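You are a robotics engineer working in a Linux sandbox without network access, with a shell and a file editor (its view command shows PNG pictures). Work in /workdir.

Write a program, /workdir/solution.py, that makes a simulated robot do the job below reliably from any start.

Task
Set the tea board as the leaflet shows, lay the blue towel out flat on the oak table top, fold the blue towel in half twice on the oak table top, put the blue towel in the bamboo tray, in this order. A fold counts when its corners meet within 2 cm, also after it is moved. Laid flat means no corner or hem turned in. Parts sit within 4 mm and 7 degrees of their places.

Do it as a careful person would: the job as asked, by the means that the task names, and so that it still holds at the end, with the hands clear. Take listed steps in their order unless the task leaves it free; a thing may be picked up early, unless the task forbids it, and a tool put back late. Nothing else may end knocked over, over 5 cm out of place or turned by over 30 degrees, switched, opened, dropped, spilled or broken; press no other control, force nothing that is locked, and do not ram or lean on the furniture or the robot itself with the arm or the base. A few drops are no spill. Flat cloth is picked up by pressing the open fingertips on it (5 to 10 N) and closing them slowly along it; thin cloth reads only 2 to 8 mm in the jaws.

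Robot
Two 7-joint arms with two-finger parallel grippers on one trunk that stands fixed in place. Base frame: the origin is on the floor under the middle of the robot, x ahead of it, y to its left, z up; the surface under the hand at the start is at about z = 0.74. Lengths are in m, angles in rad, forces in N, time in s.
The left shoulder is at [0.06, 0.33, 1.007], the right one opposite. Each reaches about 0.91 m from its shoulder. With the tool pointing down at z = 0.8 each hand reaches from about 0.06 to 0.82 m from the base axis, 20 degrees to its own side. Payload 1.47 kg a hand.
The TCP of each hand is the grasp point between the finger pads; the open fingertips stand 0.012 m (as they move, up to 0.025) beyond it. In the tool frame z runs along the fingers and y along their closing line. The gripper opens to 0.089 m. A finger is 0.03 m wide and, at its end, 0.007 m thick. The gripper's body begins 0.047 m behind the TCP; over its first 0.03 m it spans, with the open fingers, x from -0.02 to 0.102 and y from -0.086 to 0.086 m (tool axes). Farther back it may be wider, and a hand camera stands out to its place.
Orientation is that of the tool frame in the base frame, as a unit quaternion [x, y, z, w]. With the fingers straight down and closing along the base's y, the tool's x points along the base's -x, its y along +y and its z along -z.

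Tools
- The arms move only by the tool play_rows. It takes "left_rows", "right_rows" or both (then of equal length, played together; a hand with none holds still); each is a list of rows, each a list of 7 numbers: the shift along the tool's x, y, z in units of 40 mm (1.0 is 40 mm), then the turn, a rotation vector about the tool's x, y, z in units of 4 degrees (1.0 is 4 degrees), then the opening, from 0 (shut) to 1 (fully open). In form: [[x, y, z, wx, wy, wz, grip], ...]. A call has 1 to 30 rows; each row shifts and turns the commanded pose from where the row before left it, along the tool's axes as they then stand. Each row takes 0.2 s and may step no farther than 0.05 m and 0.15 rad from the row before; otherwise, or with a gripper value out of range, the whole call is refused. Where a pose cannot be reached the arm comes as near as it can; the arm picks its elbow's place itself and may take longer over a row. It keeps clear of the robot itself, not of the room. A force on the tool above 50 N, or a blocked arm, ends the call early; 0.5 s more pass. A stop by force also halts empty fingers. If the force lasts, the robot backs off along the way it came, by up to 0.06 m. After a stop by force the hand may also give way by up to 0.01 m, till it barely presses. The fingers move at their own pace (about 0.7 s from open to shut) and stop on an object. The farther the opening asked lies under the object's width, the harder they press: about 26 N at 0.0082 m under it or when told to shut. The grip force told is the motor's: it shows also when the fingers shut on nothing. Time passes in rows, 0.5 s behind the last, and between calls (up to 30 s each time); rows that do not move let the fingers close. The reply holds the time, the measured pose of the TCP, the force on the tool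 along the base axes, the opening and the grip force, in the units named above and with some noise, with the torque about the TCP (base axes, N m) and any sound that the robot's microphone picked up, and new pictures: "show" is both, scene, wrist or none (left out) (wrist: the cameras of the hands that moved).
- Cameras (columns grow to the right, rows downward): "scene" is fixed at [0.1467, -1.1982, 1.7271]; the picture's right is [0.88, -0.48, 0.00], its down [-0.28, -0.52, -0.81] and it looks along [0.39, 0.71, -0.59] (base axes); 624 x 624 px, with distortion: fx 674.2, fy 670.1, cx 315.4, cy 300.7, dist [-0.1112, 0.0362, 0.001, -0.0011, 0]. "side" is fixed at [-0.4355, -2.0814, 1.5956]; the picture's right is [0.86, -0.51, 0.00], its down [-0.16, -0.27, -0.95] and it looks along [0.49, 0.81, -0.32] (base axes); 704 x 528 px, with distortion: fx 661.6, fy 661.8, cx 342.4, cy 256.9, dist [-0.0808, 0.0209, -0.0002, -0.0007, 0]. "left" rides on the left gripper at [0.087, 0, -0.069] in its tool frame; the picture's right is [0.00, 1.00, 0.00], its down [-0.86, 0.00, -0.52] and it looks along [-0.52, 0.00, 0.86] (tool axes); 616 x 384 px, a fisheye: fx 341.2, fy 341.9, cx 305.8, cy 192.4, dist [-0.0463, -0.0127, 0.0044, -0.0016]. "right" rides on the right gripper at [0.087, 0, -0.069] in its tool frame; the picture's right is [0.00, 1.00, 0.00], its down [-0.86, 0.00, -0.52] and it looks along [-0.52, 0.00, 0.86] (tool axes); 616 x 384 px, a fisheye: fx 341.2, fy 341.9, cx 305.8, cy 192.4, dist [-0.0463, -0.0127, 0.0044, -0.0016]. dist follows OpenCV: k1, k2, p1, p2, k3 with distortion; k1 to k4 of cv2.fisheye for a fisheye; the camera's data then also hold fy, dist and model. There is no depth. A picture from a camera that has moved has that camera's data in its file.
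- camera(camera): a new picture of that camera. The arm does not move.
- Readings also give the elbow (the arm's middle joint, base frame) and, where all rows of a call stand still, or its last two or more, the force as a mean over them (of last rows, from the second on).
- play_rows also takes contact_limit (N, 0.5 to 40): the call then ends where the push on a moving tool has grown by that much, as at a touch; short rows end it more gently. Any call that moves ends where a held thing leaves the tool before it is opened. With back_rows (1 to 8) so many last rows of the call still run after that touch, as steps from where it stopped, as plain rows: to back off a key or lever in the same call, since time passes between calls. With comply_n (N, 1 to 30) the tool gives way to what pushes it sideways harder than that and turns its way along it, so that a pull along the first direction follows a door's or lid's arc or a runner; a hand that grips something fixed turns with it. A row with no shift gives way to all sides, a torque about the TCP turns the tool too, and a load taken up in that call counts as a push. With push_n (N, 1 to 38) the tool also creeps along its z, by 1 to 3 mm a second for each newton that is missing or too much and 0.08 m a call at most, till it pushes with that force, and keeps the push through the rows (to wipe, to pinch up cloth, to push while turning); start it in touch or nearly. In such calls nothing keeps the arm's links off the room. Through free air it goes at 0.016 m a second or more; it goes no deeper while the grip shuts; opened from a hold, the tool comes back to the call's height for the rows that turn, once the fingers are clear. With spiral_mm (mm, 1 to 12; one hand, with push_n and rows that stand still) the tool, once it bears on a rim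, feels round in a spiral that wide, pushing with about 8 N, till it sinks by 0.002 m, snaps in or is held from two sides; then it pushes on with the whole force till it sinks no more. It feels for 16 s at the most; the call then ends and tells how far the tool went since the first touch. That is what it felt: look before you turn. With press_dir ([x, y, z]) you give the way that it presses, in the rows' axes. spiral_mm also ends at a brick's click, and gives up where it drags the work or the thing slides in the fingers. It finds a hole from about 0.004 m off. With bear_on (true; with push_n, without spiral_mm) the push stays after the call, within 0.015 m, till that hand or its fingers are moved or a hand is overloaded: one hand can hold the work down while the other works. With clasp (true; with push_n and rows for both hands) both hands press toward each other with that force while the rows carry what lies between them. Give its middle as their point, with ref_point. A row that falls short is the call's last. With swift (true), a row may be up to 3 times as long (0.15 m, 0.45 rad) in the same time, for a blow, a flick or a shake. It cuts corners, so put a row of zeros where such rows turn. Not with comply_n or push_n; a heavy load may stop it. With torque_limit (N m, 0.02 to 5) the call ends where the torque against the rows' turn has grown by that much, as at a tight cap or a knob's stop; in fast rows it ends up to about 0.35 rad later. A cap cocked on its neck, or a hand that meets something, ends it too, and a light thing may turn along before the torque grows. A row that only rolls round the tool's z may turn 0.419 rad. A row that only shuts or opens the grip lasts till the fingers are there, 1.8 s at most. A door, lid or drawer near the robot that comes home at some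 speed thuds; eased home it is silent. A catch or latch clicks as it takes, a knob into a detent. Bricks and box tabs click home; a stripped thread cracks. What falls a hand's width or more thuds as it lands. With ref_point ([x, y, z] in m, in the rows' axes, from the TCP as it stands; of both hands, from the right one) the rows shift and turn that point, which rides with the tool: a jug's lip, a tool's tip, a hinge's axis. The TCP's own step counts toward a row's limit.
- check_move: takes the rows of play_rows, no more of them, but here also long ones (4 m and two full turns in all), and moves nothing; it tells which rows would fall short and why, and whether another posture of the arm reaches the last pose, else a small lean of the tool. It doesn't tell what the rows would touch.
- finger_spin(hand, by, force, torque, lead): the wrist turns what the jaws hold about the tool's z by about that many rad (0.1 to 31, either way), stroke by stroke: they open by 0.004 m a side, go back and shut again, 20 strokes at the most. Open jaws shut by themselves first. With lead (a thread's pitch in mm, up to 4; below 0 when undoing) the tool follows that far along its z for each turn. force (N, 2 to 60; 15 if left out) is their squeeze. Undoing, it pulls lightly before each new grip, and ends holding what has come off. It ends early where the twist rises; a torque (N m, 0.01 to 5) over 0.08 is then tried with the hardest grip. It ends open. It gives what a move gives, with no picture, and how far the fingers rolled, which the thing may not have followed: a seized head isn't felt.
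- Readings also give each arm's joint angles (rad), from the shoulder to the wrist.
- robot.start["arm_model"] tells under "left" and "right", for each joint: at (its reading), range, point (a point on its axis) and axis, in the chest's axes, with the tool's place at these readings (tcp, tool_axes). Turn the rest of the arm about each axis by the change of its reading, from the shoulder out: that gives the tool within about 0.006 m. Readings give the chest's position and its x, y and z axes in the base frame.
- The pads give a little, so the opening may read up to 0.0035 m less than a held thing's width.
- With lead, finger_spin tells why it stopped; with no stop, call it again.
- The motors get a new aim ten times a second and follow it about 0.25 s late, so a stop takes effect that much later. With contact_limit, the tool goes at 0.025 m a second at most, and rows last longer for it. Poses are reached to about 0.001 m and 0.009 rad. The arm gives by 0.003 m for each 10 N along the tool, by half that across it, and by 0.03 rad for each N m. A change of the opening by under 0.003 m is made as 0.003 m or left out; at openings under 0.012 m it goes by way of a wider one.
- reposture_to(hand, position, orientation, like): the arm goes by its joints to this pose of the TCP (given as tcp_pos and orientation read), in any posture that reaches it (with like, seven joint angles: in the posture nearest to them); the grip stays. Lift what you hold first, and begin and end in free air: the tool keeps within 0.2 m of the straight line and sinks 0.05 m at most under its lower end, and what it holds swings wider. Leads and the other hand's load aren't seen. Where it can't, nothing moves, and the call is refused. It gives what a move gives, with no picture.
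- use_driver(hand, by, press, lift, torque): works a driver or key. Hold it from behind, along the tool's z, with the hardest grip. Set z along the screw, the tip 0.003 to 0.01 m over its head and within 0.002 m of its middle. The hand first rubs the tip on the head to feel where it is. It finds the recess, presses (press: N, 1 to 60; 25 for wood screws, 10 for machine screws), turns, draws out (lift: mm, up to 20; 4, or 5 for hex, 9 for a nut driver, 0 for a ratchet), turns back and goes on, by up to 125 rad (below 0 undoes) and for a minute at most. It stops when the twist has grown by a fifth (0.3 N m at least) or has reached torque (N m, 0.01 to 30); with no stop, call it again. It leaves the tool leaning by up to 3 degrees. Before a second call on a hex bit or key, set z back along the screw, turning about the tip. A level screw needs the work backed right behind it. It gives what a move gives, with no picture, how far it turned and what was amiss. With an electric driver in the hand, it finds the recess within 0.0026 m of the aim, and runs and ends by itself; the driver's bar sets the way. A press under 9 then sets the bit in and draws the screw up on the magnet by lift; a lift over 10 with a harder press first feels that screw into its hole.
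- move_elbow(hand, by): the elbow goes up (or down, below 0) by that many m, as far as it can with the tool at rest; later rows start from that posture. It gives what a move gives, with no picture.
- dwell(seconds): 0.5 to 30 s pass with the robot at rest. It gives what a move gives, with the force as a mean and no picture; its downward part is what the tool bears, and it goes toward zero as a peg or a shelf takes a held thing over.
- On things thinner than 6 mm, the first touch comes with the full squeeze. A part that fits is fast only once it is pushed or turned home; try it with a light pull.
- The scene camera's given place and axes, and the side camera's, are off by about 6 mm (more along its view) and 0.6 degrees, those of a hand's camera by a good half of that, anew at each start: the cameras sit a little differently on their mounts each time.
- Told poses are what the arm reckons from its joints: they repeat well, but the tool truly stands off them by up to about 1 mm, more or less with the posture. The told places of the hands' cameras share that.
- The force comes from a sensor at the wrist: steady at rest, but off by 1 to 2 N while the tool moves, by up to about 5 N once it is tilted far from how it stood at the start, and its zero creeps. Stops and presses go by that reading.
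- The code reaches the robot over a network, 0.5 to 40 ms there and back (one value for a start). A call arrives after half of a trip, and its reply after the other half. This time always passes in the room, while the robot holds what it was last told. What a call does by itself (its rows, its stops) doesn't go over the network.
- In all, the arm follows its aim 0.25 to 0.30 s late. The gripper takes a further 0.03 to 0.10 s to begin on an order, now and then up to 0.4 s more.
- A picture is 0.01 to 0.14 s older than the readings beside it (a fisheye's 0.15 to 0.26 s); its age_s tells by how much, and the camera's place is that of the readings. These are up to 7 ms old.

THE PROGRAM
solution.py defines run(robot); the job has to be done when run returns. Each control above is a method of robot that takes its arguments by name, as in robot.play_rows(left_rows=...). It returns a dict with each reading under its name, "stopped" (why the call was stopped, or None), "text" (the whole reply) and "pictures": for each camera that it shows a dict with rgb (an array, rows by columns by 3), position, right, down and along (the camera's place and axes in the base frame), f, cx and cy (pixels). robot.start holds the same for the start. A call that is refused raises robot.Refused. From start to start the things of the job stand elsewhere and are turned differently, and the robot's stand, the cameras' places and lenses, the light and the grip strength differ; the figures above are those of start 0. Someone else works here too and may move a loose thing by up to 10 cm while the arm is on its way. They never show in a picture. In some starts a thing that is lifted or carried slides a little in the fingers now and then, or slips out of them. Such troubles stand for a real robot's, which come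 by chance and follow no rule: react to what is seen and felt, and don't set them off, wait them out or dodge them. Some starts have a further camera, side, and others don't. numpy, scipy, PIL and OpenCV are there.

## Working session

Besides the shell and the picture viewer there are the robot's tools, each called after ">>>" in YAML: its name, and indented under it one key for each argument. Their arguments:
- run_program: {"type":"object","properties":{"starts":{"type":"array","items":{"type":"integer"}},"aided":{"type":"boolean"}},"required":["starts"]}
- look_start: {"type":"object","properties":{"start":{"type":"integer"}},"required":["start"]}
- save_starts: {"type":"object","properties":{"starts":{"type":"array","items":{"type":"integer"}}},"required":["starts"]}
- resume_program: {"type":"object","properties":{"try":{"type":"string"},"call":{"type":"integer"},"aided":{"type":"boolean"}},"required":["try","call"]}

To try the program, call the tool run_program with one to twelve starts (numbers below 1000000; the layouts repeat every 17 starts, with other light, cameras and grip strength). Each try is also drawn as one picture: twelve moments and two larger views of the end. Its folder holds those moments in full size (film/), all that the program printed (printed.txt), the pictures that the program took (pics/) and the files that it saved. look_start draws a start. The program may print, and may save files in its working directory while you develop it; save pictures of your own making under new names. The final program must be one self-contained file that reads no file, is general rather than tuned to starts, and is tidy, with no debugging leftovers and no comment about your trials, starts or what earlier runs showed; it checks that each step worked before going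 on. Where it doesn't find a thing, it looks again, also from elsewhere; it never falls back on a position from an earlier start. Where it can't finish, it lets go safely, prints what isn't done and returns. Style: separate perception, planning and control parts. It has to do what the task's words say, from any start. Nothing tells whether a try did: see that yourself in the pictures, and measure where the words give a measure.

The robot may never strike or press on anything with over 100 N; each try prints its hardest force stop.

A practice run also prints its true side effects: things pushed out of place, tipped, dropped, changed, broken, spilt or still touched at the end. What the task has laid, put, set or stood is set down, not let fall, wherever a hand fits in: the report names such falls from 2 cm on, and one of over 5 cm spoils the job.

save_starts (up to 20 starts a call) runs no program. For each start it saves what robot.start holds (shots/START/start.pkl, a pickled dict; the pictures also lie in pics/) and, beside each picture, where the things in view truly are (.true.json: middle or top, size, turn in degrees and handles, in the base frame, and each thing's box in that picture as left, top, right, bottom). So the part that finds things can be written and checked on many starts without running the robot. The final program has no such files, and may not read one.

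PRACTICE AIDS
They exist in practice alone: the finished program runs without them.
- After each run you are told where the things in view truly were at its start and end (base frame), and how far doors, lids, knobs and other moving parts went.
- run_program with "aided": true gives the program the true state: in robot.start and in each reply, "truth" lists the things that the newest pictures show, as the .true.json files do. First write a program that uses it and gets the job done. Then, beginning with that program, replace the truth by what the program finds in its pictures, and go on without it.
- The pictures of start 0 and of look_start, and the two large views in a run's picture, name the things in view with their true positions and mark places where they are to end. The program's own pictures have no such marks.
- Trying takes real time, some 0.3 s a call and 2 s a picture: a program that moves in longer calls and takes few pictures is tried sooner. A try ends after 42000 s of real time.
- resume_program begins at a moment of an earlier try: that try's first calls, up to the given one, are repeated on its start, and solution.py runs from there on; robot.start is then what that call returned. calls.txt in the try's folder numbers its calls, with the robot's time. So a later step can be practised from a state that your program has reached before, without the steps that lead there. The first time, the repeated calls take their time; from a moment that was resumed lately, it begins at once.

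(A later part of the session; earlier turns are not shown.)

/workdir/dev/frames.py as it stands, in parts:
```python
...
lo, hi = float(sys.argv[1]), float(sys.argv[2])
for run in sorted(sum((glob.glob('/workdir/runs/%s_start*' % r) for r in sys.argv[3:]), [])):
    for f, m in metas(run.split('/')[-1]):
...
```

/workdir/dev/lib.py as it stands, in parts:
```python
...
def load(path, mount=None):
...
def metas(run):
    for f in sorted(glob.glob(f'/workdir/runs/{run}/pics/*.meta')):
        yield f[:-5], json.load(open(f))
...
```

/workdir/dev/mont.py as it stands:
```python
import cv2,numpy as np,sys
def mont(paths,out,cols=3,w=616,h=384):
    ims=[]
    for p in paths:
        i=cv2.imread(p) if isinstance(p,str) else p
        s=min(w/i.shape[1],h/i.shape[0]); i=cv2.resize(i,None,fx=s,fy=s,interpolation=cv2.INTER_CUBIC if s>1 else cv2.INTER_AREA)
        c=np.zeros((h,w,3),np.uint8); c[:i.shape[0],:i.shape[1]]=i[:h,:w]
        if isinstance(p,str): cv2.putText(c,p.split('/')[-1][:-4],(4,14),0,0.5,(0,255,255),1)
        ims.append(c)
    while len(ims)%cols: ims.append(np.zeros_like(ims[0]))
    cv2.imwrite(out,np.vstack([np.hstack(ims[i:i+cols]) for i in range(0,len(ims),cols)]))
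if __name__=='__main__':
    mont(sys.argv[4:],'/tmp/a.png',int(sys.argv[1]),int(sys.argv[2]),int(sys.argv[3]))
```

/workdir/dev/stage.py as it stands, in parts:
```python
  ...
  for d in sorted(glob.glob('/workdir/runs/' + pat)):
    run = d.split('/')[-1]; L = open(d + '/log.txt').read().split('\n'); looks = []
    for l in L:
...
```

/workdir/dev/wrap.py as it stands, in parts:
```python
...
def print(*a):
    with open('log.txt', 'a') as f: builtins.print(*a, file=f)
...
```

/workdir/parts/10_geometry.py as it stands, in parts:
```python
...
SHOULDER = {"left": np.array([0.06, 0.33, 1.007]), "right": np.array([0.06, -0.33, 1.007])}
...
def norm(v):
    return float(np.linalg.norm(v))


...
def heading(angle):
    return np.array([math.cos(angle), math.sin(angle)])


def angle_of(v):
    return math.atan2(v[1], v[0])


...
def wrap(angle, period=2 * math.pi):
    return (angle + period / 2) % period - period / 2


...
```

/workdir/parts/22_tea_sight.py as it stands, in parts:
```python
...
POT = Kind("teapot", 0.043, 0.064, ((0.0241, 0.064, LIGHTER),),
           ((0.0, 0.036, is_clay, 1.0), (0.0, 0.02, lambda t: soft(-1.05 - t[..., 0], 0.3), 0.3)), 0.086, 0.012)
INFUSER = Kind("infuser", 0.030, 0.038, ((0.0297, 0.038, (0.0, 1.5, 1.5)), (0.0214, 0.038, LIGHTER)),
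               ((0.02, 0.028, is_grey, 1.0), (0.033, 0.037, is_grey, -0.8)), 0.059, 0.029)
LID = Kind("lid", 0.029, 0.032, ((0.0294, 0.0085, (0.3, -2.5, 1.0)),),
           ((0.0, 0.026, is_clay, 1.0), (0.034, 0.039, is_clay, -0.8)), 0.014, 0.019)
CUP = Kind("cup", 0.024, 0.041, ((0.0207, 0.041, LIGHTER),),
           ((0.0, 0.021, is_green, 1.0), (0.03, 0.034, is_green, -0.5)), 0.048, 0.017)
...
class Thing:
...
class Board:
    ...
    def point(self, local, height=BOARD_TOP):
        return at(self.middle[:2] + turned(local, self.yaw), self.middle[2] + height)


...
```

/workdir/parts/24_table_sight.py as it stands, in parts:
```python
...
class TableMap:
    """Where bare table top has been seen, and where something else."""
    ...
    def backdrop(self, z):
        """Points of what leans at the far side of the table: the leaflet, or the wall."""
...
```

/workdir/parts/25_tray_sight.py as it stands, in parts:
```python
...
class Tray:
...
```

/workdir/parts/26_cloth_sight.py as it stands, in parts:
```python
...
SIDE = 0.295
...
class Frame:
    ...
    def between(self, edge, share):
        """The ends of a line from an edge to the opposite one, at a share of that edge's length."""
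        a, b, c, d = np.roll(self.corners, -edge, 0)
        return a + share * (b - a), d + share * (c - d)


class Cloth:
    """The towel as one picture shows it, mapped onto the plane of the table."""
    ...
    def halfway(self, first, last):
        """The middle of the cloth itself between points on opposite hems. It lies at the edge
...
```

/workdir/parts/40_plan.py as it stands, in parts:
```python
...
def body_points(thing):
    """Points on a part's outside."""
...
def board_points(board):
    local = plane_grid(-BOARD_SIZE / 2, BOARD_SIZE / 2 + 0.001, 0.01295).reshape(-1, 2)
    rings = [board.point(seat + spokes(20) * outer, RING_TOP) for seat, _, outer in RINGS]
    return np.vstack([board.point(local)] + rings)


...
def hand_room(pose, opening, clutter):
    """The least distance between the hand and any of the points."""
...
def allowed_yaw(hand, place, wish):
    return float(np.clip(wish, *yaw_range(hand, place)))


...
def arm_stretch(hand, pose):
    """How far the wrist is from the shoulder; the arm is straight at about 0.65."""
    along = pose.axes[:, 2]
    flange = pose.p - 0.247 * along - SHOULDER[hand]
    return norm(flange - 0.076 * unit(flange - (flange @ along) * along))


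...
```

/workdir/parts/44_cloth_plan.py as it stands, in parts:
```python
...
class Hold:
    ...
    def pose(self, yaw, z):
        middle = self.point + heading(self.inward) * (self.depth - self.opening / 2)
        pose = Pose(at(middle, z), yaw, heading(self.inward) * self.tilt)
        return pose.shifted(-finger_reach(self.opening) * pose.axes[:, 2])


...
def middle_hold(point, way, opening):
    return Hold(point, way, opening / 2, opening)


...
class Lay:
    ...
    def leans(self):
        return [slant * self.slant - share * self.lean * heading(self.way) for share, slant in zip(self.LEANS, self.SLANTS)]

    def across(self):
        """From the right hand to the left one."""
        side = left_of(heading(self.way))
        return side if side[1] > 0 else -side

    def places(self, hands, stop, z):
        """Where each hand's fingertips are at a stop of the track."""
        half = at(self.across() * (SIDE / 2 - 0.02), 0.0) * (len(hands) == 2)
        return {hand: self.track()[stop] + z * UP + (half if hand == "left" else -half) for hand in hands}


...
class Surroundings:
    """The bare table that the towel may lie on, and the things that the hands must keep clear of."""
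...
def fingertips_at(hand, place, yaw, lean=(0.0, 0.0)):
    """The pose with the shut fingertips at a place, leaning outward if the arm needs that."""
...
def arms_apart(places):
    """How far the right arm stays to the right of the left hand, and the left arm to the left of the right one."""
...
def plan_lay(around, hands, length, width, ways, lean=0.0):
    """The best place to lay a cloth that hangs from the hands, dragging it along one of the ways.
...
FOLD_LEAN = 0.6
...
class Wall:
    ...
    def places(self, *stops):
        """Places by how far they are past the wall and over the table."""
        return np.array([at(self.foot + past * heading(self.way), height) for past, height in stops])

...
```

```bash
cd /workdir; python3 dev/frames.py 0.965 1.0 021 2>&1 | sed 's/ half.*//' | grep -v "021/304" | cut -c1-150
```

```text
021/210 165 open 0.97 top 15 area 0.98 sides [292 288 291 294] gaps [ 2 11  2  5] rag 7.9 true [1, 10, 1, 10] z [1, 14, 1, 6]
021/210 172 open 0.97 top 15 area 0.98 sides [291 289 295 291] gaps [ 2 11  3  7] rag 7.9 true [3, 10, 2, 8] z [1, 14, 1, 4]
021/210 179 open 0.98 top 15 area 0.98 sides [291 292 294 290] gaps [ 2 11  2  6] rag 7.7 true [3, 10, 1, 8] z [1, 14, 1, 4]
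021/210 186 open 0.99 top 10 area 1.00 sides [294 291 293 295] gaps [2 4 1 7] rag 4.4 true [2, 5, 3, 8] z [1, 10, 1, 4]
021/228 189 open 0.97 top 15 area 0.98 sides [295 281 293 295] gaps [7 6 2 4] rag 12.8 true [6, 5, 10, 2] z [1, 1, 1, 1]
021/228 196 open 0.98 top 14 area 0.99 sides [297 281 294 297] gaps [5 7 3 5] rag 11.2 true [6, 5, 9, 4] z [1, 1, 1, 1]
021/228 203 open 0.97 top 11 area 0.98 sides [288 291 287 295] gaps [5 3 7 3] rag 9.4 true [4, 12, 16, 2] z [1, 1, 1, 1]
021/228 210 open 0.97 top 16 area 0.98 sides [278 291 294 296] gaps [4 3 8 3] rag 18.0 true [3, 22, 15, 3] z [1, 1, 1, 1]
021/228 225 open 0.98 top 16 area 0.99 sides [298 292 294 288] gaps [ 6 10  8  3] rag 7.6 true [7, 9, 16, 2] z [3, 1, 1, 1]
021/228 232 open 1.00 top 14 area 1.00 sides [298 293 285 299] gaps [5 8 2 4] rag 5.8 true [4, 15, 2, 6] z [1, 1, 1, 2]
021/228 239 open 1.00 top 8 area 1.01 sides [294 293 294 297] gaps [2 7 2 4] rag 4.5 true [2, 15, 1, 3] z [1, 1, 1, 1]
021/228 276 open 0.97 top 15 area 0.98 sides [295 280 296 291] gaps [5 5 2 4] rag 5.4 true [4, 5, 3, 4] z [1, 1, 1, 1]
021/228 283 open 1.00 top 10 area 1.00 sides [294 295 295 293] gaps [5 5 8 5] rag 6.0 true [6, 6, 16, 5] z [1, 1, 1, 1]
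021/228 290 open 1.00 top 14 area 1.00 sides [293 295 295 294] gaps [6 4 8 4] rag 6.9 true [6, 9, 15, 3] z [1, 1, 1, 1]
021/228 333 open 0.98 top 12 area 0.98 sides [290 289 291 295] gaps [6 4 5 4] rag 4.4 true [4, 3, 3, 10] z [1, 1, 1, 1]
021/248 202 open 0.97 top 15 area 0.98 sides [286 294 287 295] gaps [7 4 2 6] rag 10.4 true [3, 3, 9, 7] z [1, 1, 7, 1]
021/248 209 open 1.00 top 9 area 1.00 sides [294 294 291 296] gaps [2 5 1 5] rag 3.5 true [2, 3, 3, 6] z [1, 1, 8, 1]
021/267 236 open 0.97 top 15 area 0.98 sides [289 295 289 291] gaps [9 7 4 3] rag 8.4 true [14, 6, 4, 2] z [1, 1, 1, 1]
021/267 243 open 0.97 top 15 area 0.99 sides [293 287 296 295] gaps [1 8 7 4] rag 8.6 true [3, 14, 6, 6] z [2, 1, 1, 1]
021/267 250 open 0.98 top 8 area 0.99 sides [294 297 289 291] gaps [4 8 4 0] rag 6.4 true [2, 8, 4, 6] z [1, 1, 1, 2]
021/288 151 open 0.97 top 15 area 0.98 sides [289 282 295 298] gaps [ 3  5  0 10] rag 6.5 true [3, 3, 4, 18] z [1, 1, 4, 1]
021/288 158 open 0.98 top 9 area 0.99 sides [290 291 293 292] gaps [2 6 0 7] rag 7.2 true [1, 3, 7, 16] z [1, 1, 1, 1]
021/288 261 open 0.97 top 18 area 0.99 sides [291 292 295 293] gaps [ 5  7  1 14] rag 9.6 true [4, 14, 5, 20] z [1, 18, 16, 1]
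021/288 269 open 0.98 top 18 area 0.99 sides [290 292 295 293] gaps [ 5  7  2 14] rag 9.5 true [4, 14, 5, 20] z [1, 18, 12, 1]
021/288 278 open 0.99 top 12 area 0.99 sides [292 291 293 295] gaps [15  4  2  1] rag 9.8 true [21, 3, 5, 3] z [1, 1, 9, 12]
021/288 286 open 0.99 top 12 area 1.00 sides [292 291 297 294] gaps [ 5  3  0 12] rag 7.8 true [5, 4, 4, 20] z [1, 10, 12, 1]
021/288 294 open 0.98 top 12 area 1.00 sides [292 291 295 294] gaps [ 5  3  1 11] rag 7.4 true [4, 4, 3, 18] z [1, 10, 12, 1]
021/288 302 open 0.98 top 12 area 1.00 sides [292 293 296 294] gaps [ 3  4  1 11] rag 7.4 true [3, 5, 4, 18] z [1, 10, 12, 1]
021/288 318 open 0.98 top 16 area 1.00 sides [293 290 294 295] gaps [7 4 3 3] rag 7.9 true [6, 3, 9, 1] z [1, 1, 16, 13]
021/288 326 open 0.98 top 15 area 0.99 sides [294 291 291 292] gaps [7 5 3 1] rag 8.6 true [6, 3, 7, 3] z [1, 1, 15, 9]
021/309 164 open 0.97 top 17 area 0.99 sides [288 294 296 290] gaps [5 1 8 2] rag 5.8 true [7, 3, 8, 3] z [11, 1, 1, 1]
021/309 171 open 0.97 top 17 area 0.99 sides [291 292 294 293] gaps [6 2 7 1] rag 7.0 true [7, 2, 7, 2] z [11, 1, 1, 1]
021/309 178 open 0.98 top 17 area 0.99 sides [289 288 295 295] gaps [5 1 5 3] rag 6.4 true [7, 3, 3, 3] z [11, 1, 1, 1]
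021/309 268 open 0.97 top 17 area 0.98 sides [290 294 292 288] gaps [4 3 3 6] rag 7.1 true [6, 6, 4, 9] z [17, 1, 3, 8]
021/309 276 open 0.98 top 17 area 0.99 sides [289 295 293 288] gaps [4 3 3 6] rag 7.6 true [5, 5, 2, 8] z [17, 1, 1, 8]
021/309 284 open 0.98 top 17 area 0.98 sides [289 294 292 290] gaps [5 4 3 7] rag 7.3 true [7, 4, 0, 7] z [17, 1, 1, 8]
021/325 141 open 0.97 top 15 area 0.98 sides [286 292 283 300] gaps [3 1 1 9] rag 14.5 true [3, 6, 12, 6] z [1, 3, 1, 1]
021/325 149 open 0.98 top 15 area 0.98 sides [283 291 284 301] gaps [4 1 1 9] rag 14.3 true [3, 7, 13, 6] z [1, 3, 1, 1]
021/325 156 open 0.99 top 15 area 0.99 sides [296 290 278 300] gaps [3 4 1 8] rag 18.6 true [4, 5, 18, 5] z [1, 1, 1, 1]
021/325 171 open 0.97 top 17 area 0.99 sides [296 291 296 287] gaps [8 5 3 1] rag 8.5 true [8, 3, 4, 3] z [3, 10, 2, 2]
021/325 178 open 0.98 top 16 area 0.99 sides [295 295 287 296] gaps [3 3 1 7] rag 9.7 true [2, 3, 2, 8] z [5, 2, 2, 1]
021/325 187 open 0.99 top 6 area 1.00 sides [292 296 293 294] gaps [0 3 2 2] rag 2.0 true [1, 4, 3, 2] z [5, 2, 2, 1]
021/353 153 open 0.98 top 15 area 0.98 sides [292 293 282 294] gaps [5 2 2 2] rag 10.7 true [3, 1, 7, 3] z [1, 1, 1, 5]
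021/353 168 open 0.97 top 17 area 0.98 sides [287 295 289 295] gaps [9 4 5 4] rag 8.3 true [8, 2, 8, 3] z [3, 1, 1, 4]
021/353 175 open 0.97 top 17 area 0.99 sides [298 281 295 294] gaps [2 4 3 6] rag 5.2 true [6, 3, 0, 8] z [1, 2, 1, 1]
021/353 182 open 0.97 top 7 area 1.00 sides [294 294 289 299] gaps [3 3 6 0] rag 5.0 true [1, 2, 7, 8] z [1, 1, 1, 1]
021/357 171 open 0.98 top 14 area 0.98 sides [291 286 291 292] gaps [5 4 1 2] rag 4.1 true [5, 2, 2, 4] z [1, 1, 4, 1]
021/357 179 open 0.98 top 14 area 0.98 sides [286 293 292 290] gaps [5 1 6 5] rag 4.1 true [4, 2, 3, 7] z [1, 4, 1, 1]
021/357 186 open 0.98 top 6 area 0.99 sides [290 295 295 287] gaps [4 4 4 4] rag 5.1 true [6, 2, 1, 6] z [1, 1, 1, 1]
021/357 312 open 0.97 top 14 area 1.00 sides [304 292 283 298] gaps [7 3 3 4] rag 6.5 true [6, 3, 4, 7] z [-3, 1, 4, 1]
021/357 343 open 0.97 top 16 area 0.98 sides [284 294 284 297] gaps [2 1 1 5] rag 7.8 true [2, 2, 9, 5] z [1, 1, 1, 5]
021/357 350 open 0.98 top 16 area 0.98 sides [288 295 282 297] gaps [1 6 1 5] rag 9.4 true [2, 5, 11, 5] z [1, 1, 1, 5]
021/357 373 open 0.97 top 16 area 0.98 sides [285 294 286 295] gaps [2 1 1 5] rag 6.8 true [2, 3, 4, 4] z [1, 1, 1, 5]
021/357 380 open 0.98 top 16 area 0.99 sides [290 293 285 297] gaps [2 4 1 5] rag 7.3 true [3, 3, 6, 5] z [1, 1, 1, 5]
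021/399 179 open 0.97 top 17 area 0.99 sides [290 296 293 289] gaps [5 2 6 2] rag 4.3 true [4, 2, 8, 10] z [4, 1, 7, 17]
021/399 188 open 0.98 top 16 area 0.99 sides [289 291 295 296] gaps [2 1 6 2] rag 5.2 true [2, 5, 8, 9] z [1, 1, 7, 16]
```

```bash
cd /workdir; cat >> dev/lib.py <<'E'
def world_of(run, call):
    d = pickle.load(open(f'/workdir/runs/{run}/state/{call}.pkl', 'rb'))
    tm = TableMap(); tm.top, tm.seen, tm.oak, tm.other = d['top'], d['seen'], d['oak'], d['other']
    board = Board(*d['board']); K = {k.name: k for k in (POT, INFUSER, LID, CUP)}
    things = [Thing(K[n], f, 1.0, s) for n, f, s in d['placed']]; tray = Tray(*d['tray'])
    clutter = np.vstack([body_points(t) for t in things] + [board_points(board), tm.backdrop(.74)])
    f = [f for f, m in metas(run) if m['call'] == call][0]
    return Surroundings(tm, board, tray, clutter, .74), tray, board, Cloth(load(f), .74, d['place']), d
E
python3 - <<'E'
exec(open('/workdir/dev/lib.py').read())
around, tray, board, c, d = world_of('021_start228', 290)
print(board, tray, c.frame.corners, d['yaw'])
lay = plan_lay(around, list(SHOULDER), SIDE / 2, SIDE, np.radians(np.arange(-20, 21, 5)), FOLD_LEAN); print(lay)
for edge in (0,1):
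    lines = [c.frame.between(edge, share) for share in (0.085, 0.915)]
    right, left = sorted((middle_hold(c.halfway(a, b), angle_of(b - a), .06) for a, b in lines), key=lambda hold: hold.point[1])
    print(right,left,arms_apart({"left": left.point, "right": right.point}))
    turn = wrap(angle_of(lay.across()) - angle_of(left.point - right.point))
    for hand,hold in (('right',right),('left',left)):
        for yaw in wrap(hold.inward + math.pi / 2, math.pi) + math.pi * np.arange(-3, 4):
            first=hold.pose(yaw,.74); last=fingertips_at(hand, lay.places(['right','left'], -1, .74)[hand], yaw + turn, lay.leans()[-1])
            if all(allowed_yaw(hand, p.p, p.yaw) == p.yaw for p in (first, last)): print(' ',hand,round(yaw,2),hand_room(first,.06,around.clutter),hand_room(last,.035,around.clutter),arm_stretch(hand,first))
E
```

```text
Board(middle=array([ 0.54758489, -0.18420147,  0.74      ]), yaw=np.float64(1.4671950100480922), quality=0.0) Tray(middle=array([0.37817525, 0.36230944]), yaw=np.float64(0.0021527248625618184), quality=0.0) [[ 0.34947206  0.22744928]
 [ 0.37715119 -0.06403302]
 [ 0.67087851 -0.03885129]
 [ 0.6422268   0.25519113]] {'left': np.float64(4.819933930911793), 'right': np.float64(-2.3685157905710676)}
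Lay(middle=array([0.42 , 0.065]), way=np.float64(-0.17453292519943295), length=0.1475, lean=0.6, merit=np.float64(-0.07184854885872838), held=0.028, slant=array([0., 0.]))
Hold(point=array([ 0.52361335, -0.02638501]), inward=0.08628211919676239, depth=0.03, opening=0.06, tilt=0.0) Hold(point=array([0.49973691, 0.21657577]), inward=0.09371619572064743, depth=0.03, opening=0.06, tilt=0.0) 0.2441311599766807
  right -4.63 0.003233374436864814 -0.01342701723541117 0.4781839850019653
  right -1.48 0.003233374436864814 -0.013427017235411162 0.4781839850019653
  left 1.66 0.03080091699134447 0.05895513205621544 0.37813006323222376
  left 4.81 0.030800916991344452 0.05895513205621544 0.37813006323222376
Hold(point=array([0.38847397, 0.08146863]), inward=1.665682959640163, depth=0.03, opening=0.06, tilt=0.0) Hold(point=array([0.63177233, 0.10442771]), inward=1.667723172048207, depth=0.03, opening=0.06, tilt=0.0) 0.11064454477589931
  right -3.05 0.09565025573121633 -0.013407910904725831 0.45049983493414497
  left 0.1 0.08617648276185318 0.0591124644133739 0.538660018895467
  left 3.24 0.07775353085166484 0.0591124644133739 0.538660018895467
```

```bash
cd /workdir; cat > dev/ears.py <<'E'
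"""per own corner: history of holds (H), hanging length, and deficiency in open states"""
exec(open('/workdir/dev/lib.py').read())
import re
for run in sorted(sum((glob.glob('/workdir/runs/%s_start*' % r) for r in sys.argv[1:]), [])):
    name = run.split('/')[-1]; M = {m['call']: f for f, m in metas(name) if 'view_of' in m['who']}; print('==', name); last = None
    for l in open(run + '/log.txt'):
        C = np.array(eval(l[l.rindex('[['):])) if ']]' in l and 'd01' in l else None
        if l.startswith('FOLD1'): break
        if l.startswith('LOOK'):
            call = int(l.split()[2]); last = C
            if ' open 1 flat' in l or float(l.split('| open ')[1].split()[0]) > 0.93:
                c = Cloth(load(M[call]), .74, C.mean(0))
                if c.frame:
                    d = np.linalg.norm(C[:, None, :2] - c.frame.corners, axis=-1); k = d.argmin(1)
                    print('   look', call, ' '.join('%2d/z%-2d/g%-2d' % (1000 * d[i, k[i]], 1000 * C[i, 2] - 740, 1000 * c.frame.gaps[k[i]]) for i in range(4)), 'top', l.split('top ')[1][2:5], 'sides', [round(1000 * norm(C[i] - C[(i + 1) % 4])) for i in range(4)])
        elif 'TAKE True' in l or l.startswith('    smooth'):
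            P = [np.array(eval(p)) for p in re.findall(r"\((\[.*?\]), -?\d+", l)]
            print(' ', 'TAKE' if 'TAKE' in l else '  smooth', ['c%d@%d' % (np.linalg.norm(last[:, :2] - p, axis=1).argmin(), 1000 * np.linalg.norm(last[:, :2] - p, axis=1).min()) for p in P], re.findall(r"\], (-?\d+)", l)[:1] if 'smooth' in l else '')
        elif ' hang True' in l:
            top = float(l.split('top ')[1].split()[0]); way = heading(math.radians(float(l.split('way ')[1].split()[0]))); ref = C[np.argsort(-C[:, 2])[:2], :2].mean(0)
            print('    hung ', ' '.join('%3d/%+3d' % (1000 * (top - c[2]), 1000 * (c[:2] - ref) @ way) for c in C))
E
python3 dev/ears.py 021 2>&1 | grep -v "^$" | awk '/== 021_start304/{skip=1} /== 021_start309/{skip=0} !skip' | cut -c1-120 | head -230
```

```text
== 021_start210
  TAKE ['c1@43', 'c3@63'] 
  TAKE ['c1@18', 'c3@18'] 
    hung  214/ -8 114/+22  40/-10  16/+10
  TAKE ['c0@22', 'c3@18'] 
    hung   22/ +2 278/+23 284/ +9   0/ -2
   look 165  1/z1 /g1  10/z14/g10  1/z1 /g1  10/z6 /g5  top 755 sides [278, 291, 290, 283]
    smooth ['c3@33'] ['-178']
   look 172  1/z1 /g2  10/z14/g11  1/z1 /g1   8/z4 /g6  top 755 sides [278, 291, 283, 290]
    smooth ['c0@39'] ['-178']
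   look 179  1/z1 /g2   9/z14/g10  2/z1 /g2   7/z4 /g5  top 755 sides [283, 292, 283, 289]
    smooth ['c1@40'] ['47']
   look 186  3/z1 /g1   4/z10/g4   1/z1 /g1   8/z4 /g7  top 750 sides [289, 294, 290, 287]
  TAKE ['c1@145', 'c3@144'] 
    hung  132/ +4 126/-16 151/-12 131/+16
== 021_start228
  TAKE ['c3@19'] 
    hung  273/+24 388/-80 254/+15  12/-15
  TAKE ['c3@21', 'c0@54'] 
    hung   52/ +2 292/-29 286/+30  16/ -2
  TAKE ['c3@13', 'c0@50'] 
    hung   42/ +0 289/+23 292/+15  22/ +0
  TAKE ['c3@21', 'c2@19'] 
    hung  279/ +5 279/+12  16/ +0  16/ +0
   look 175  5/z1 /g6   6/z1 /g5   2/z2 /g1   4/z1 /g0  top 756 sides [293, 281, 292, 274]
    smooth ['c2@39'] ['-175']
   look 182  5/z1 /g7   5/z1 /g5   6/z1 /g6   0/z1 /g1  top 756 sides [292, 289, 292, 272]
    smooth ['c3@37'] ['-176']
   look 189  5/z1 /g6   5/z1 /g5   2/z1 /g4  10/z1 /g2  top 755 sides [294, 289, 282, 277]
    smooth ['c1@42'] ['-41']
   look 196  4/z1 /g5   5/z1 /g4   4/z1 /g5   9/z1 /g1  top 754 sides [295, 292, 282, 276]
    smooth ['c0@48'] ['49']
   look 203 11/z1 /g2   3/z1 /g4   2/z1 /g3  16/z1 /g6  top 751 sides [296, 291, 282, 274]
    smooth ['c3@33'] ['139']
   look 210 22/z1 /g3   2/z1 /g4   2/z1 /g2  15/z1 /g7  top 756 sides [297, 293, 285, 273]
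  TAKE ['c0@21', 'c1@18'] 
    hung   22/ -1  14/ +1 278/+21 273/+21
   look 225  7/z1 /g7   8/z3 /g7   1/z1 /g2  14/z1 /g7  top 756 sides [297, 281, 284, 270]
    smooth ['c0@33'] ['1']
   look 232  4/z1 /g5   5/z2 /g4   2/z1 /g3  14/z1 /g7  top 754 sides [297, 281, 285, 281]
    smooth ['c1@33'] ['-1']
   look 239  2/z1 /g1   4/z1 /g4   0/z1 /g2  15/z1 /g7  top 748 sides [297, 293, 285, 281]
  TAKE ['c0@19', 'c1@17'] 
  TAKE ['c3@19', 'c2@17'] 
    hung  282/+12 265/+36  14/ +0  16/ +0
   look 269  6/z1 /g3   4/z1 /g4   3/z1 /g0   5/z1 /g0  top 756 sides [298, 282, 291, 274]
    smooth ['c2@39'] ['-174']
   look 276  5/z1 /g4   3/z1 /g4   3/z1 /g4   2/z1 /g1  top 755 sides [298, 285, 292, 274]
    smooth ['c3@36'] ['-174']
   look 283  6/z1 /g4   6/z1 /g5   4/z1 /g4  16/z1 /g8  top 750 sides [298, 285, 285, 277]
    smooth ['c3@33'] ['141']
   look 290  8/z1 /g3   5/z1 /g5   2/z1 /g3  14/z1 /g7  top 754 sides [299, 288, 284, 279]
== 021_start248
  TAKE ['c2@20', 'c3@8'] 
    hung  279/-31 281/ +0  17/-12  26/+12
  TAKE ['c1@21', 'c0@16'] 
    hung    0/ -1  14/ +1 267/+45 291/+41
   look 144  1/z1 /g1   5/z3 /g1   6/z1 /g0  15/z1 /g5  top 757 sides [293, 272, 292, 267]
    smooth ['c0@38'] ['-177']
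   look 151  5/z3 /g5   4/z3 /g1   6/z1 /g0  15/z1 /g4  top 757 sides [294, 273, 291, 261]
    smooth ['c1@34'] ['-178']
   look 158  1/z3 /g2   1/z1 /g3   6/z1 /g0  15/z1 /g4  top 755 sides [294, 286, 292, 262]
  TAKE ['c2@21', 'c3@27'] 
    hung  274/+17 248/ +7  22/ +1  32/ -1
  TAKE ['c1@19', 'c0@20'] 
    hung    3/ +0  15/ +0 275/+33 269/+22
   look 188 11/z20/g6   1/z3 /g1   2/z1 /g7   4/z1 /g5  top 760 sides [283, 281, 288, 282]
    smooth ['c0@31'] ['180']
   look 195  7/z5 /g0   3/z2 /g1   2/z1 /g7   6/z1 /g7  top 756 sides [290, 280, 288, 296]
    smooth ['c1@39'] ['179']
   look 202  7/z7 /g1   2/z1 /g4   2/z1 /g7   7/z1 /g6  top 755 sides [292, 281, 287, 295]
    smooth ['c2@45'] ['44']
   look 209  3/z8 /g1   3/z1 /g4   1/z1 /g1   5/z1 /g4  top 749 sides [292, 292, 292, 290]
  TAKE ['c1@145', 'c0@146'] 
    hung  143/ +5 143/-13 146/-15 139/ -5
== 021_start267
  TAKE ['c1@65', 'c3@15'] 
    hung  259/ -4 133/ -7  49/ -3  23/ +3
  TAKE ['c0@20', 'c3@20'] 
    hung    0/ +0 276/+16 284/ -2  12/ +0
   look 141  6/z7 /g6   1/z1 /g4   2/z1 /g3  15/z1 /g2  top 754 sides [292, 287, 286, 275]
    smooth ['c3@38'] ['-177']
   look 148  6/z6 /g6   2/z1 /g4   2/z1 /g2   5/z1 /g4  top 750 sides [292, 287, 285, 285]
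    smooth ['c0@41'] ['-179']
   look 155  5/z1 /g6   1/z1 /g4   2/z1 /g3   5/z1 /g4  top 750 sides [294, 287, 285, 287]
  TAKE ['c1@148', 'c3@140'] 
    hung  147/+11 144/ -3 147/ +1 144/ +3
== 021_start288
  TAKE ['c1@59', 'c3@17'] 
    hung  266/+16 115/-19   2/ -7  24/ +7
  TAKE ['c0@19', 'c3@18'] 
    hung   20/ +3 286/+10 287/ +2  12/ -3
   look 144  2/z5 /g1   2/z1 /g5   2/z1 /g3  16/z1 /g6  top 756 sides [285, 290, 285, 280]
    smooth ['c3@29'] ['-178']
   look 151  4/z4 /g1   2/z1 /g4   1/z1 /g3  17/z1 /g8  top 755 sides [283, 290, 284, 281]
    smooth ['c0@43'] ['-180']
   look 158  5/z1 /g0   1/z1 /g4   1/z1 /g3  15/z1 /g5  top 749 sides [295, 290, 283, 279]
  TAKE ['c0@148', 'c3@135'] 
    hung  128/ +3 130/ -3 133/+10 136/+31
== 021_start309
  TAKE ['c1@66', 'c3@18'] 
    hung  213/-48 115/-31  18/ +0  46/ +0
  TAKE ['c1@16', 'c3@6'] 
    hung  234/-109  22/ -1 222/+65  20/ +1
  TAKE ['c1@19', 'c0@19'] 
    hung   28/ +1   0/ -1 293/-18 285/+51
   look 164  3/z1 /g2   6/z1 /g7   1/z1 /g1   6/z11/g4  top 757 sides [291, 293, 287, 282]
    smooth ['c0@38'] ['-179']
   look 171  2/z1 /g2   8/z1 /g7   2/z1 /g1   6/z11/g5  top 757 sides [289, 293, 288, 287]
    smooth ['c1@37'] ['179']
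   look 178  2/z1 /g3   2/z1 /g4   2/z1 /g1   7/z11/g5  top 757 sides [293, 288, 288, 287]
  TAKE ['c1@143', 'c3@144'] 
    hung  142/+32 146/-11 142/-32 158/+20
== 021_start325
  TAKE ['c2@30', 'c3@31'] 
    hung  286/ +5 202/+44   0/ +0  22/ +0
  TAKE ['c1@30', 'c0@21'] 
    hung   20/ -3  13/ +3 280/ +5 274/+22
   look 141 10/z1 /g0   7/z3 /g0   3/z1 /g2   5/z1 /g8  top 755 sides [287, 288, 292, 291]
    smooth ['c0@50'] ['179']
   look 149 13/z1 /g0   6/z3 /g0   2/z1 /g3   6/z1 /g8  top 755 sides [288, 288, 293, 293]
    smooth ['c1@41'] ['-179']
   look 156 18/z1 /g0   4/z1 /g4   3/z1 /g2   4/z1 /g8  top 755 sides [289, 295, 293, 292]
  TAKE ['c2@19', 'c3@17'] 
    hung  281/+11 278/+28   0/ +1  16/ -1
   look 171  3/z2 /g0   5/z2 /g3   2/z10/g3   8/z3 /g8  top 757 sides [295, 290, 291, 280]
    smooth ['c2@36'] ['1']
   look 178  2/z2 /g0   3/z2 /g2   1/z5 /g2   8/z1 /g7  top 756 sides [294, 293, 292, 279]
    smooth ['c3@30'] ['0']
   look 187  2/z2 /g1   3/z2 /g2   1/z5 /g0   1/z1 /g2  top 746 sides [295, 293, 295, 294]
  TAKE ['c2@147', 'c3@148'] 
    hung  147/ +2 144/ +1 145/ -9 144/ -1
== 021_start353
  TAKE ['c2@21', 'c3@21'] 
    hung  226/+10 243/-38  41/ +0  33/ +0
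  TAKE ['c2@20', 'c1@19'] 
    hung  276/ -5   8/ +1  16/ -1 272/+10
   look 139  2/z4 /g1  12/z1 /g2   2/z1 /g0   4/z1 /g4  top 756 sides [285, 280, 277, 295]
    smooth ['c1@37'] ['179']
   look 146  1/z5 /g2   4/z1 /g4   1/z1 /g1   3/z1 /g4  top 755 sides [284, 288, 277, 295]
    smooth ['c2@36'] ['179']
   look 153  3/z5 /g2   6/z1 /g2   1/z1 /g1   3/z1 /g4  top 755 sides [288, 288, 291, 294]
  TAKE ['c3@22', 'c0@16'] 
    hung   20/ -1 282/+36 274/ +7  14/ +1
   look 168  2/z4 /g3   9/z1 /g6   1/z1 /g3   7/z3 /g8  top 757 sides [282, 289, 278, 295]
    smooth ['c0@37'] ['-1']
   look 175  5/z1 /g1   7/z1 /g5   1/z1 /g3   3/z2 /g3  top 757 sides [292, 290, 278, 295]
    smooth ['c3@36'] ['0']
   look 182  8/z1 /g0   7/z1 /g5   1/z1 /g3   1/z1 /g2  top 747 sides [291, 290, 293, 295]
  TAKE ['c2@146', 'c1@143'] 
    hung  133/ -2 129/ -1 129/ +1 131/ +1
== 021_start357
  TAKE ['c1@67', 'c3@18'] 
    hung  244/-24 118/+11  33/ +1  34/ -1
  TAKE ['c0@20', 'c3@21'] 
    hung   24/ +1 291/ +7 282/ -4   0/ -1
   look 171  1/z4 /g0   1/z1 /g3   4/z1 /g4   3/z1 /g2  top 754 sides [285, 291, 291, 291]
    smooth ['c3@42'] ['-179']
   look 179  1/z4 /g0   3/z1 /g4   7/z1 /g4   3/z1 /g5  top 754 sides [285, 291, 287, 292]
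    smooth ['c0@38'] ['-180']
   look 186  1/z1 /g3   2/z1 /g5   6/z1 /g4   6/z1 /g3  top 746 sides [294, 291, 287, 290]
  TAKE ['c0@147', 'c2@140'] 
    hung  134/ -1 136/ -7 125/ +1 150/ +0
== 021_start379
== 021_start399
  TAKE ['c1@47', 'c3@19'] 
    hung  139/-33 101/-40  23/ +0  40/ +0
  TAKE ['c1@17', 'c3@17'] 
    hung  223/+101  12/ -3 235/-96  22/ +3
  TAKE ['c2@19', 'c3@15'] 
    hung  272/ -1 280/ -4  14/ +0  14/ +0
   look 172 11/z18/g2  10/z7 /g5   3/z1 /g1   6/z4 /g9  top 758 sides [288, 283, 286, 276]
    smooth ['c2@40'] ['1']
   look 179 10/z17/g2   8/z7 /g6   2/z1 /g1   3/z4 /g5  top 757 sides [288, 290, 286, 276]
    smooth ['c3@35'] ['2']
   look 188  8/z16/g1   8/z7 /g5   6/z1 /g0   0/z1 /g2  top 756 sides [290, 289, 287, 289]
  TAKE ['c1@143', 'c0@144'] 
    hung  139/ +3 138/ -3 142/ -6 143/ -7
```

```bash
cd /workdir; cat > dev/jumps.py <<'E'
import glob, json, sys, numpy as np
for run in sorted(sum((glob.glob('/workdir/runs/%s_start*' % r) for r in sys.argv[1:]), [])):
    last = {}; out = []
    for f in sorted(glob.glob(run + '/pics/*.meta'), key=lambda f: int(f.split('/')[-1].split('_')[0])):
        m = json.load(open(f)); T = m.get('truth') or []
        for name in ('tea board', 'clay teapot', 'tea infuser', 'teapot lid', 'tea cup', 'blue towel', 'bamboo tray'):
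            P = [np.array(t['centre']) for t in T if t['name'] == name]
            old = last.setdefault(name, [])
            for p in P:
                if old and min(np.linalg.norm(p - o) for o in old) > 0.012 and len(old) >= (4 if 'cup' in name else 1):
                    held = m['opening'] < 0.087 and ('deliver' in m['who'] or 'hover' in m['who']) and np.linalg.norm(p[:2] - m['tcp'][:2]) < 0.03 and p[2] > min(o[2] for o in old[:4]) + 0.005
                    towel_turn = name == 'blue towel' and ('view_of' in m['who'] or 'snap' in m['who'])
                    if not held and not towel_turn and p[2] < min(o[2] for o in old) + 0.006: out.append('%s call %s %s d=%.0f' % (name, m.get('call'), m['who'][-2], 1000 * min(np.linalg.norm(p - o) for o in old)))
                if not old or min(np.linalg.norm(p - o) for o in old) > 0.003: old.append(p)
            if 'cup' not in name and P: last[name] = P[-1:]
    if out: print(run.split('/')[-1], out[:6])
E
python3 dev/jumps.py 006 008 009 010 011 012 013 014 021 2>&1 | cut -c1-260
```

```text
Traceback (most recent call last):
  File "/workdir/dev/jumps.py", line 11, in <module>
    held = m['opening'] < 0.087 and ('deliver' in m['who'] or 'hover' in m['who']) and np.linalg.norm(p[:2] - m['tcp'][:2]) < 0.03 and p[2] > min(o[2] for o in old[:4]) + 0.005
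                                                                                                              ~^^^^^^^
KeyError: 'tcp'
```

```bash
cd /workdir; wc -l parts/*.py dev/*.py
```

```text
    15 parts/00_head.py
    87 parts/10_geometry.py
    72 parts/20_view.py
   262 parts/22_tea_sight.py
    90 parts/24_table_sight.py
    61 parts/25_tray_sight.py
   190 parts/26_cloth_sight.py
   152 parts/40_plan.py
   408 parts/44_cloth_plan.py
   127 parts/50_control.py
    55 parts/60_station.py
   290 parts/70_tea.py
   135 parts/75_cloth_hands.py
   167 parts/80_towel.py
    24 dev/ana13.py
    31 dev/base0.py
    23 dev/cam.py
    36 dev/cfeat.py
    10 dev/close.py
    25 dev/dbg.py
    21 dev/ears.py
    37 dev/exp1.py
     9 dev/exp10.py
    17 dev/exp11.py
     9 dev/exp12.py
    26 dev/exp13.py
    41 dev/exp14.py
    72 dev/exp15.py
    44 dev/exp16.py
    33 dev/exp17.py
    10 dev/exp2.py
    25 dev/exp3.py
    41 dev/exp4.py
   179 dev/exp5.py
   240 dev/exp6.py
    33 dev/exp7.py
    55 dev/exp8.py
    31 dev/exp9.py
    24 dev/frames.py
    20 dev/hems.py
    16 dev/jumps.py
    19 dev/kites.py
    46 dev/lib.py
    16 dev/maps.py
    70 dev/mock.py
    13 dev/mont.py
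    13 dev/moves.py
    18 dev/plaid.py
    31 dev/plancheck.py
    13 dev/stage.py
    38 dev/states.py
    16 dev/tr.py
    96 dev/wrap.py
  3632 total
```

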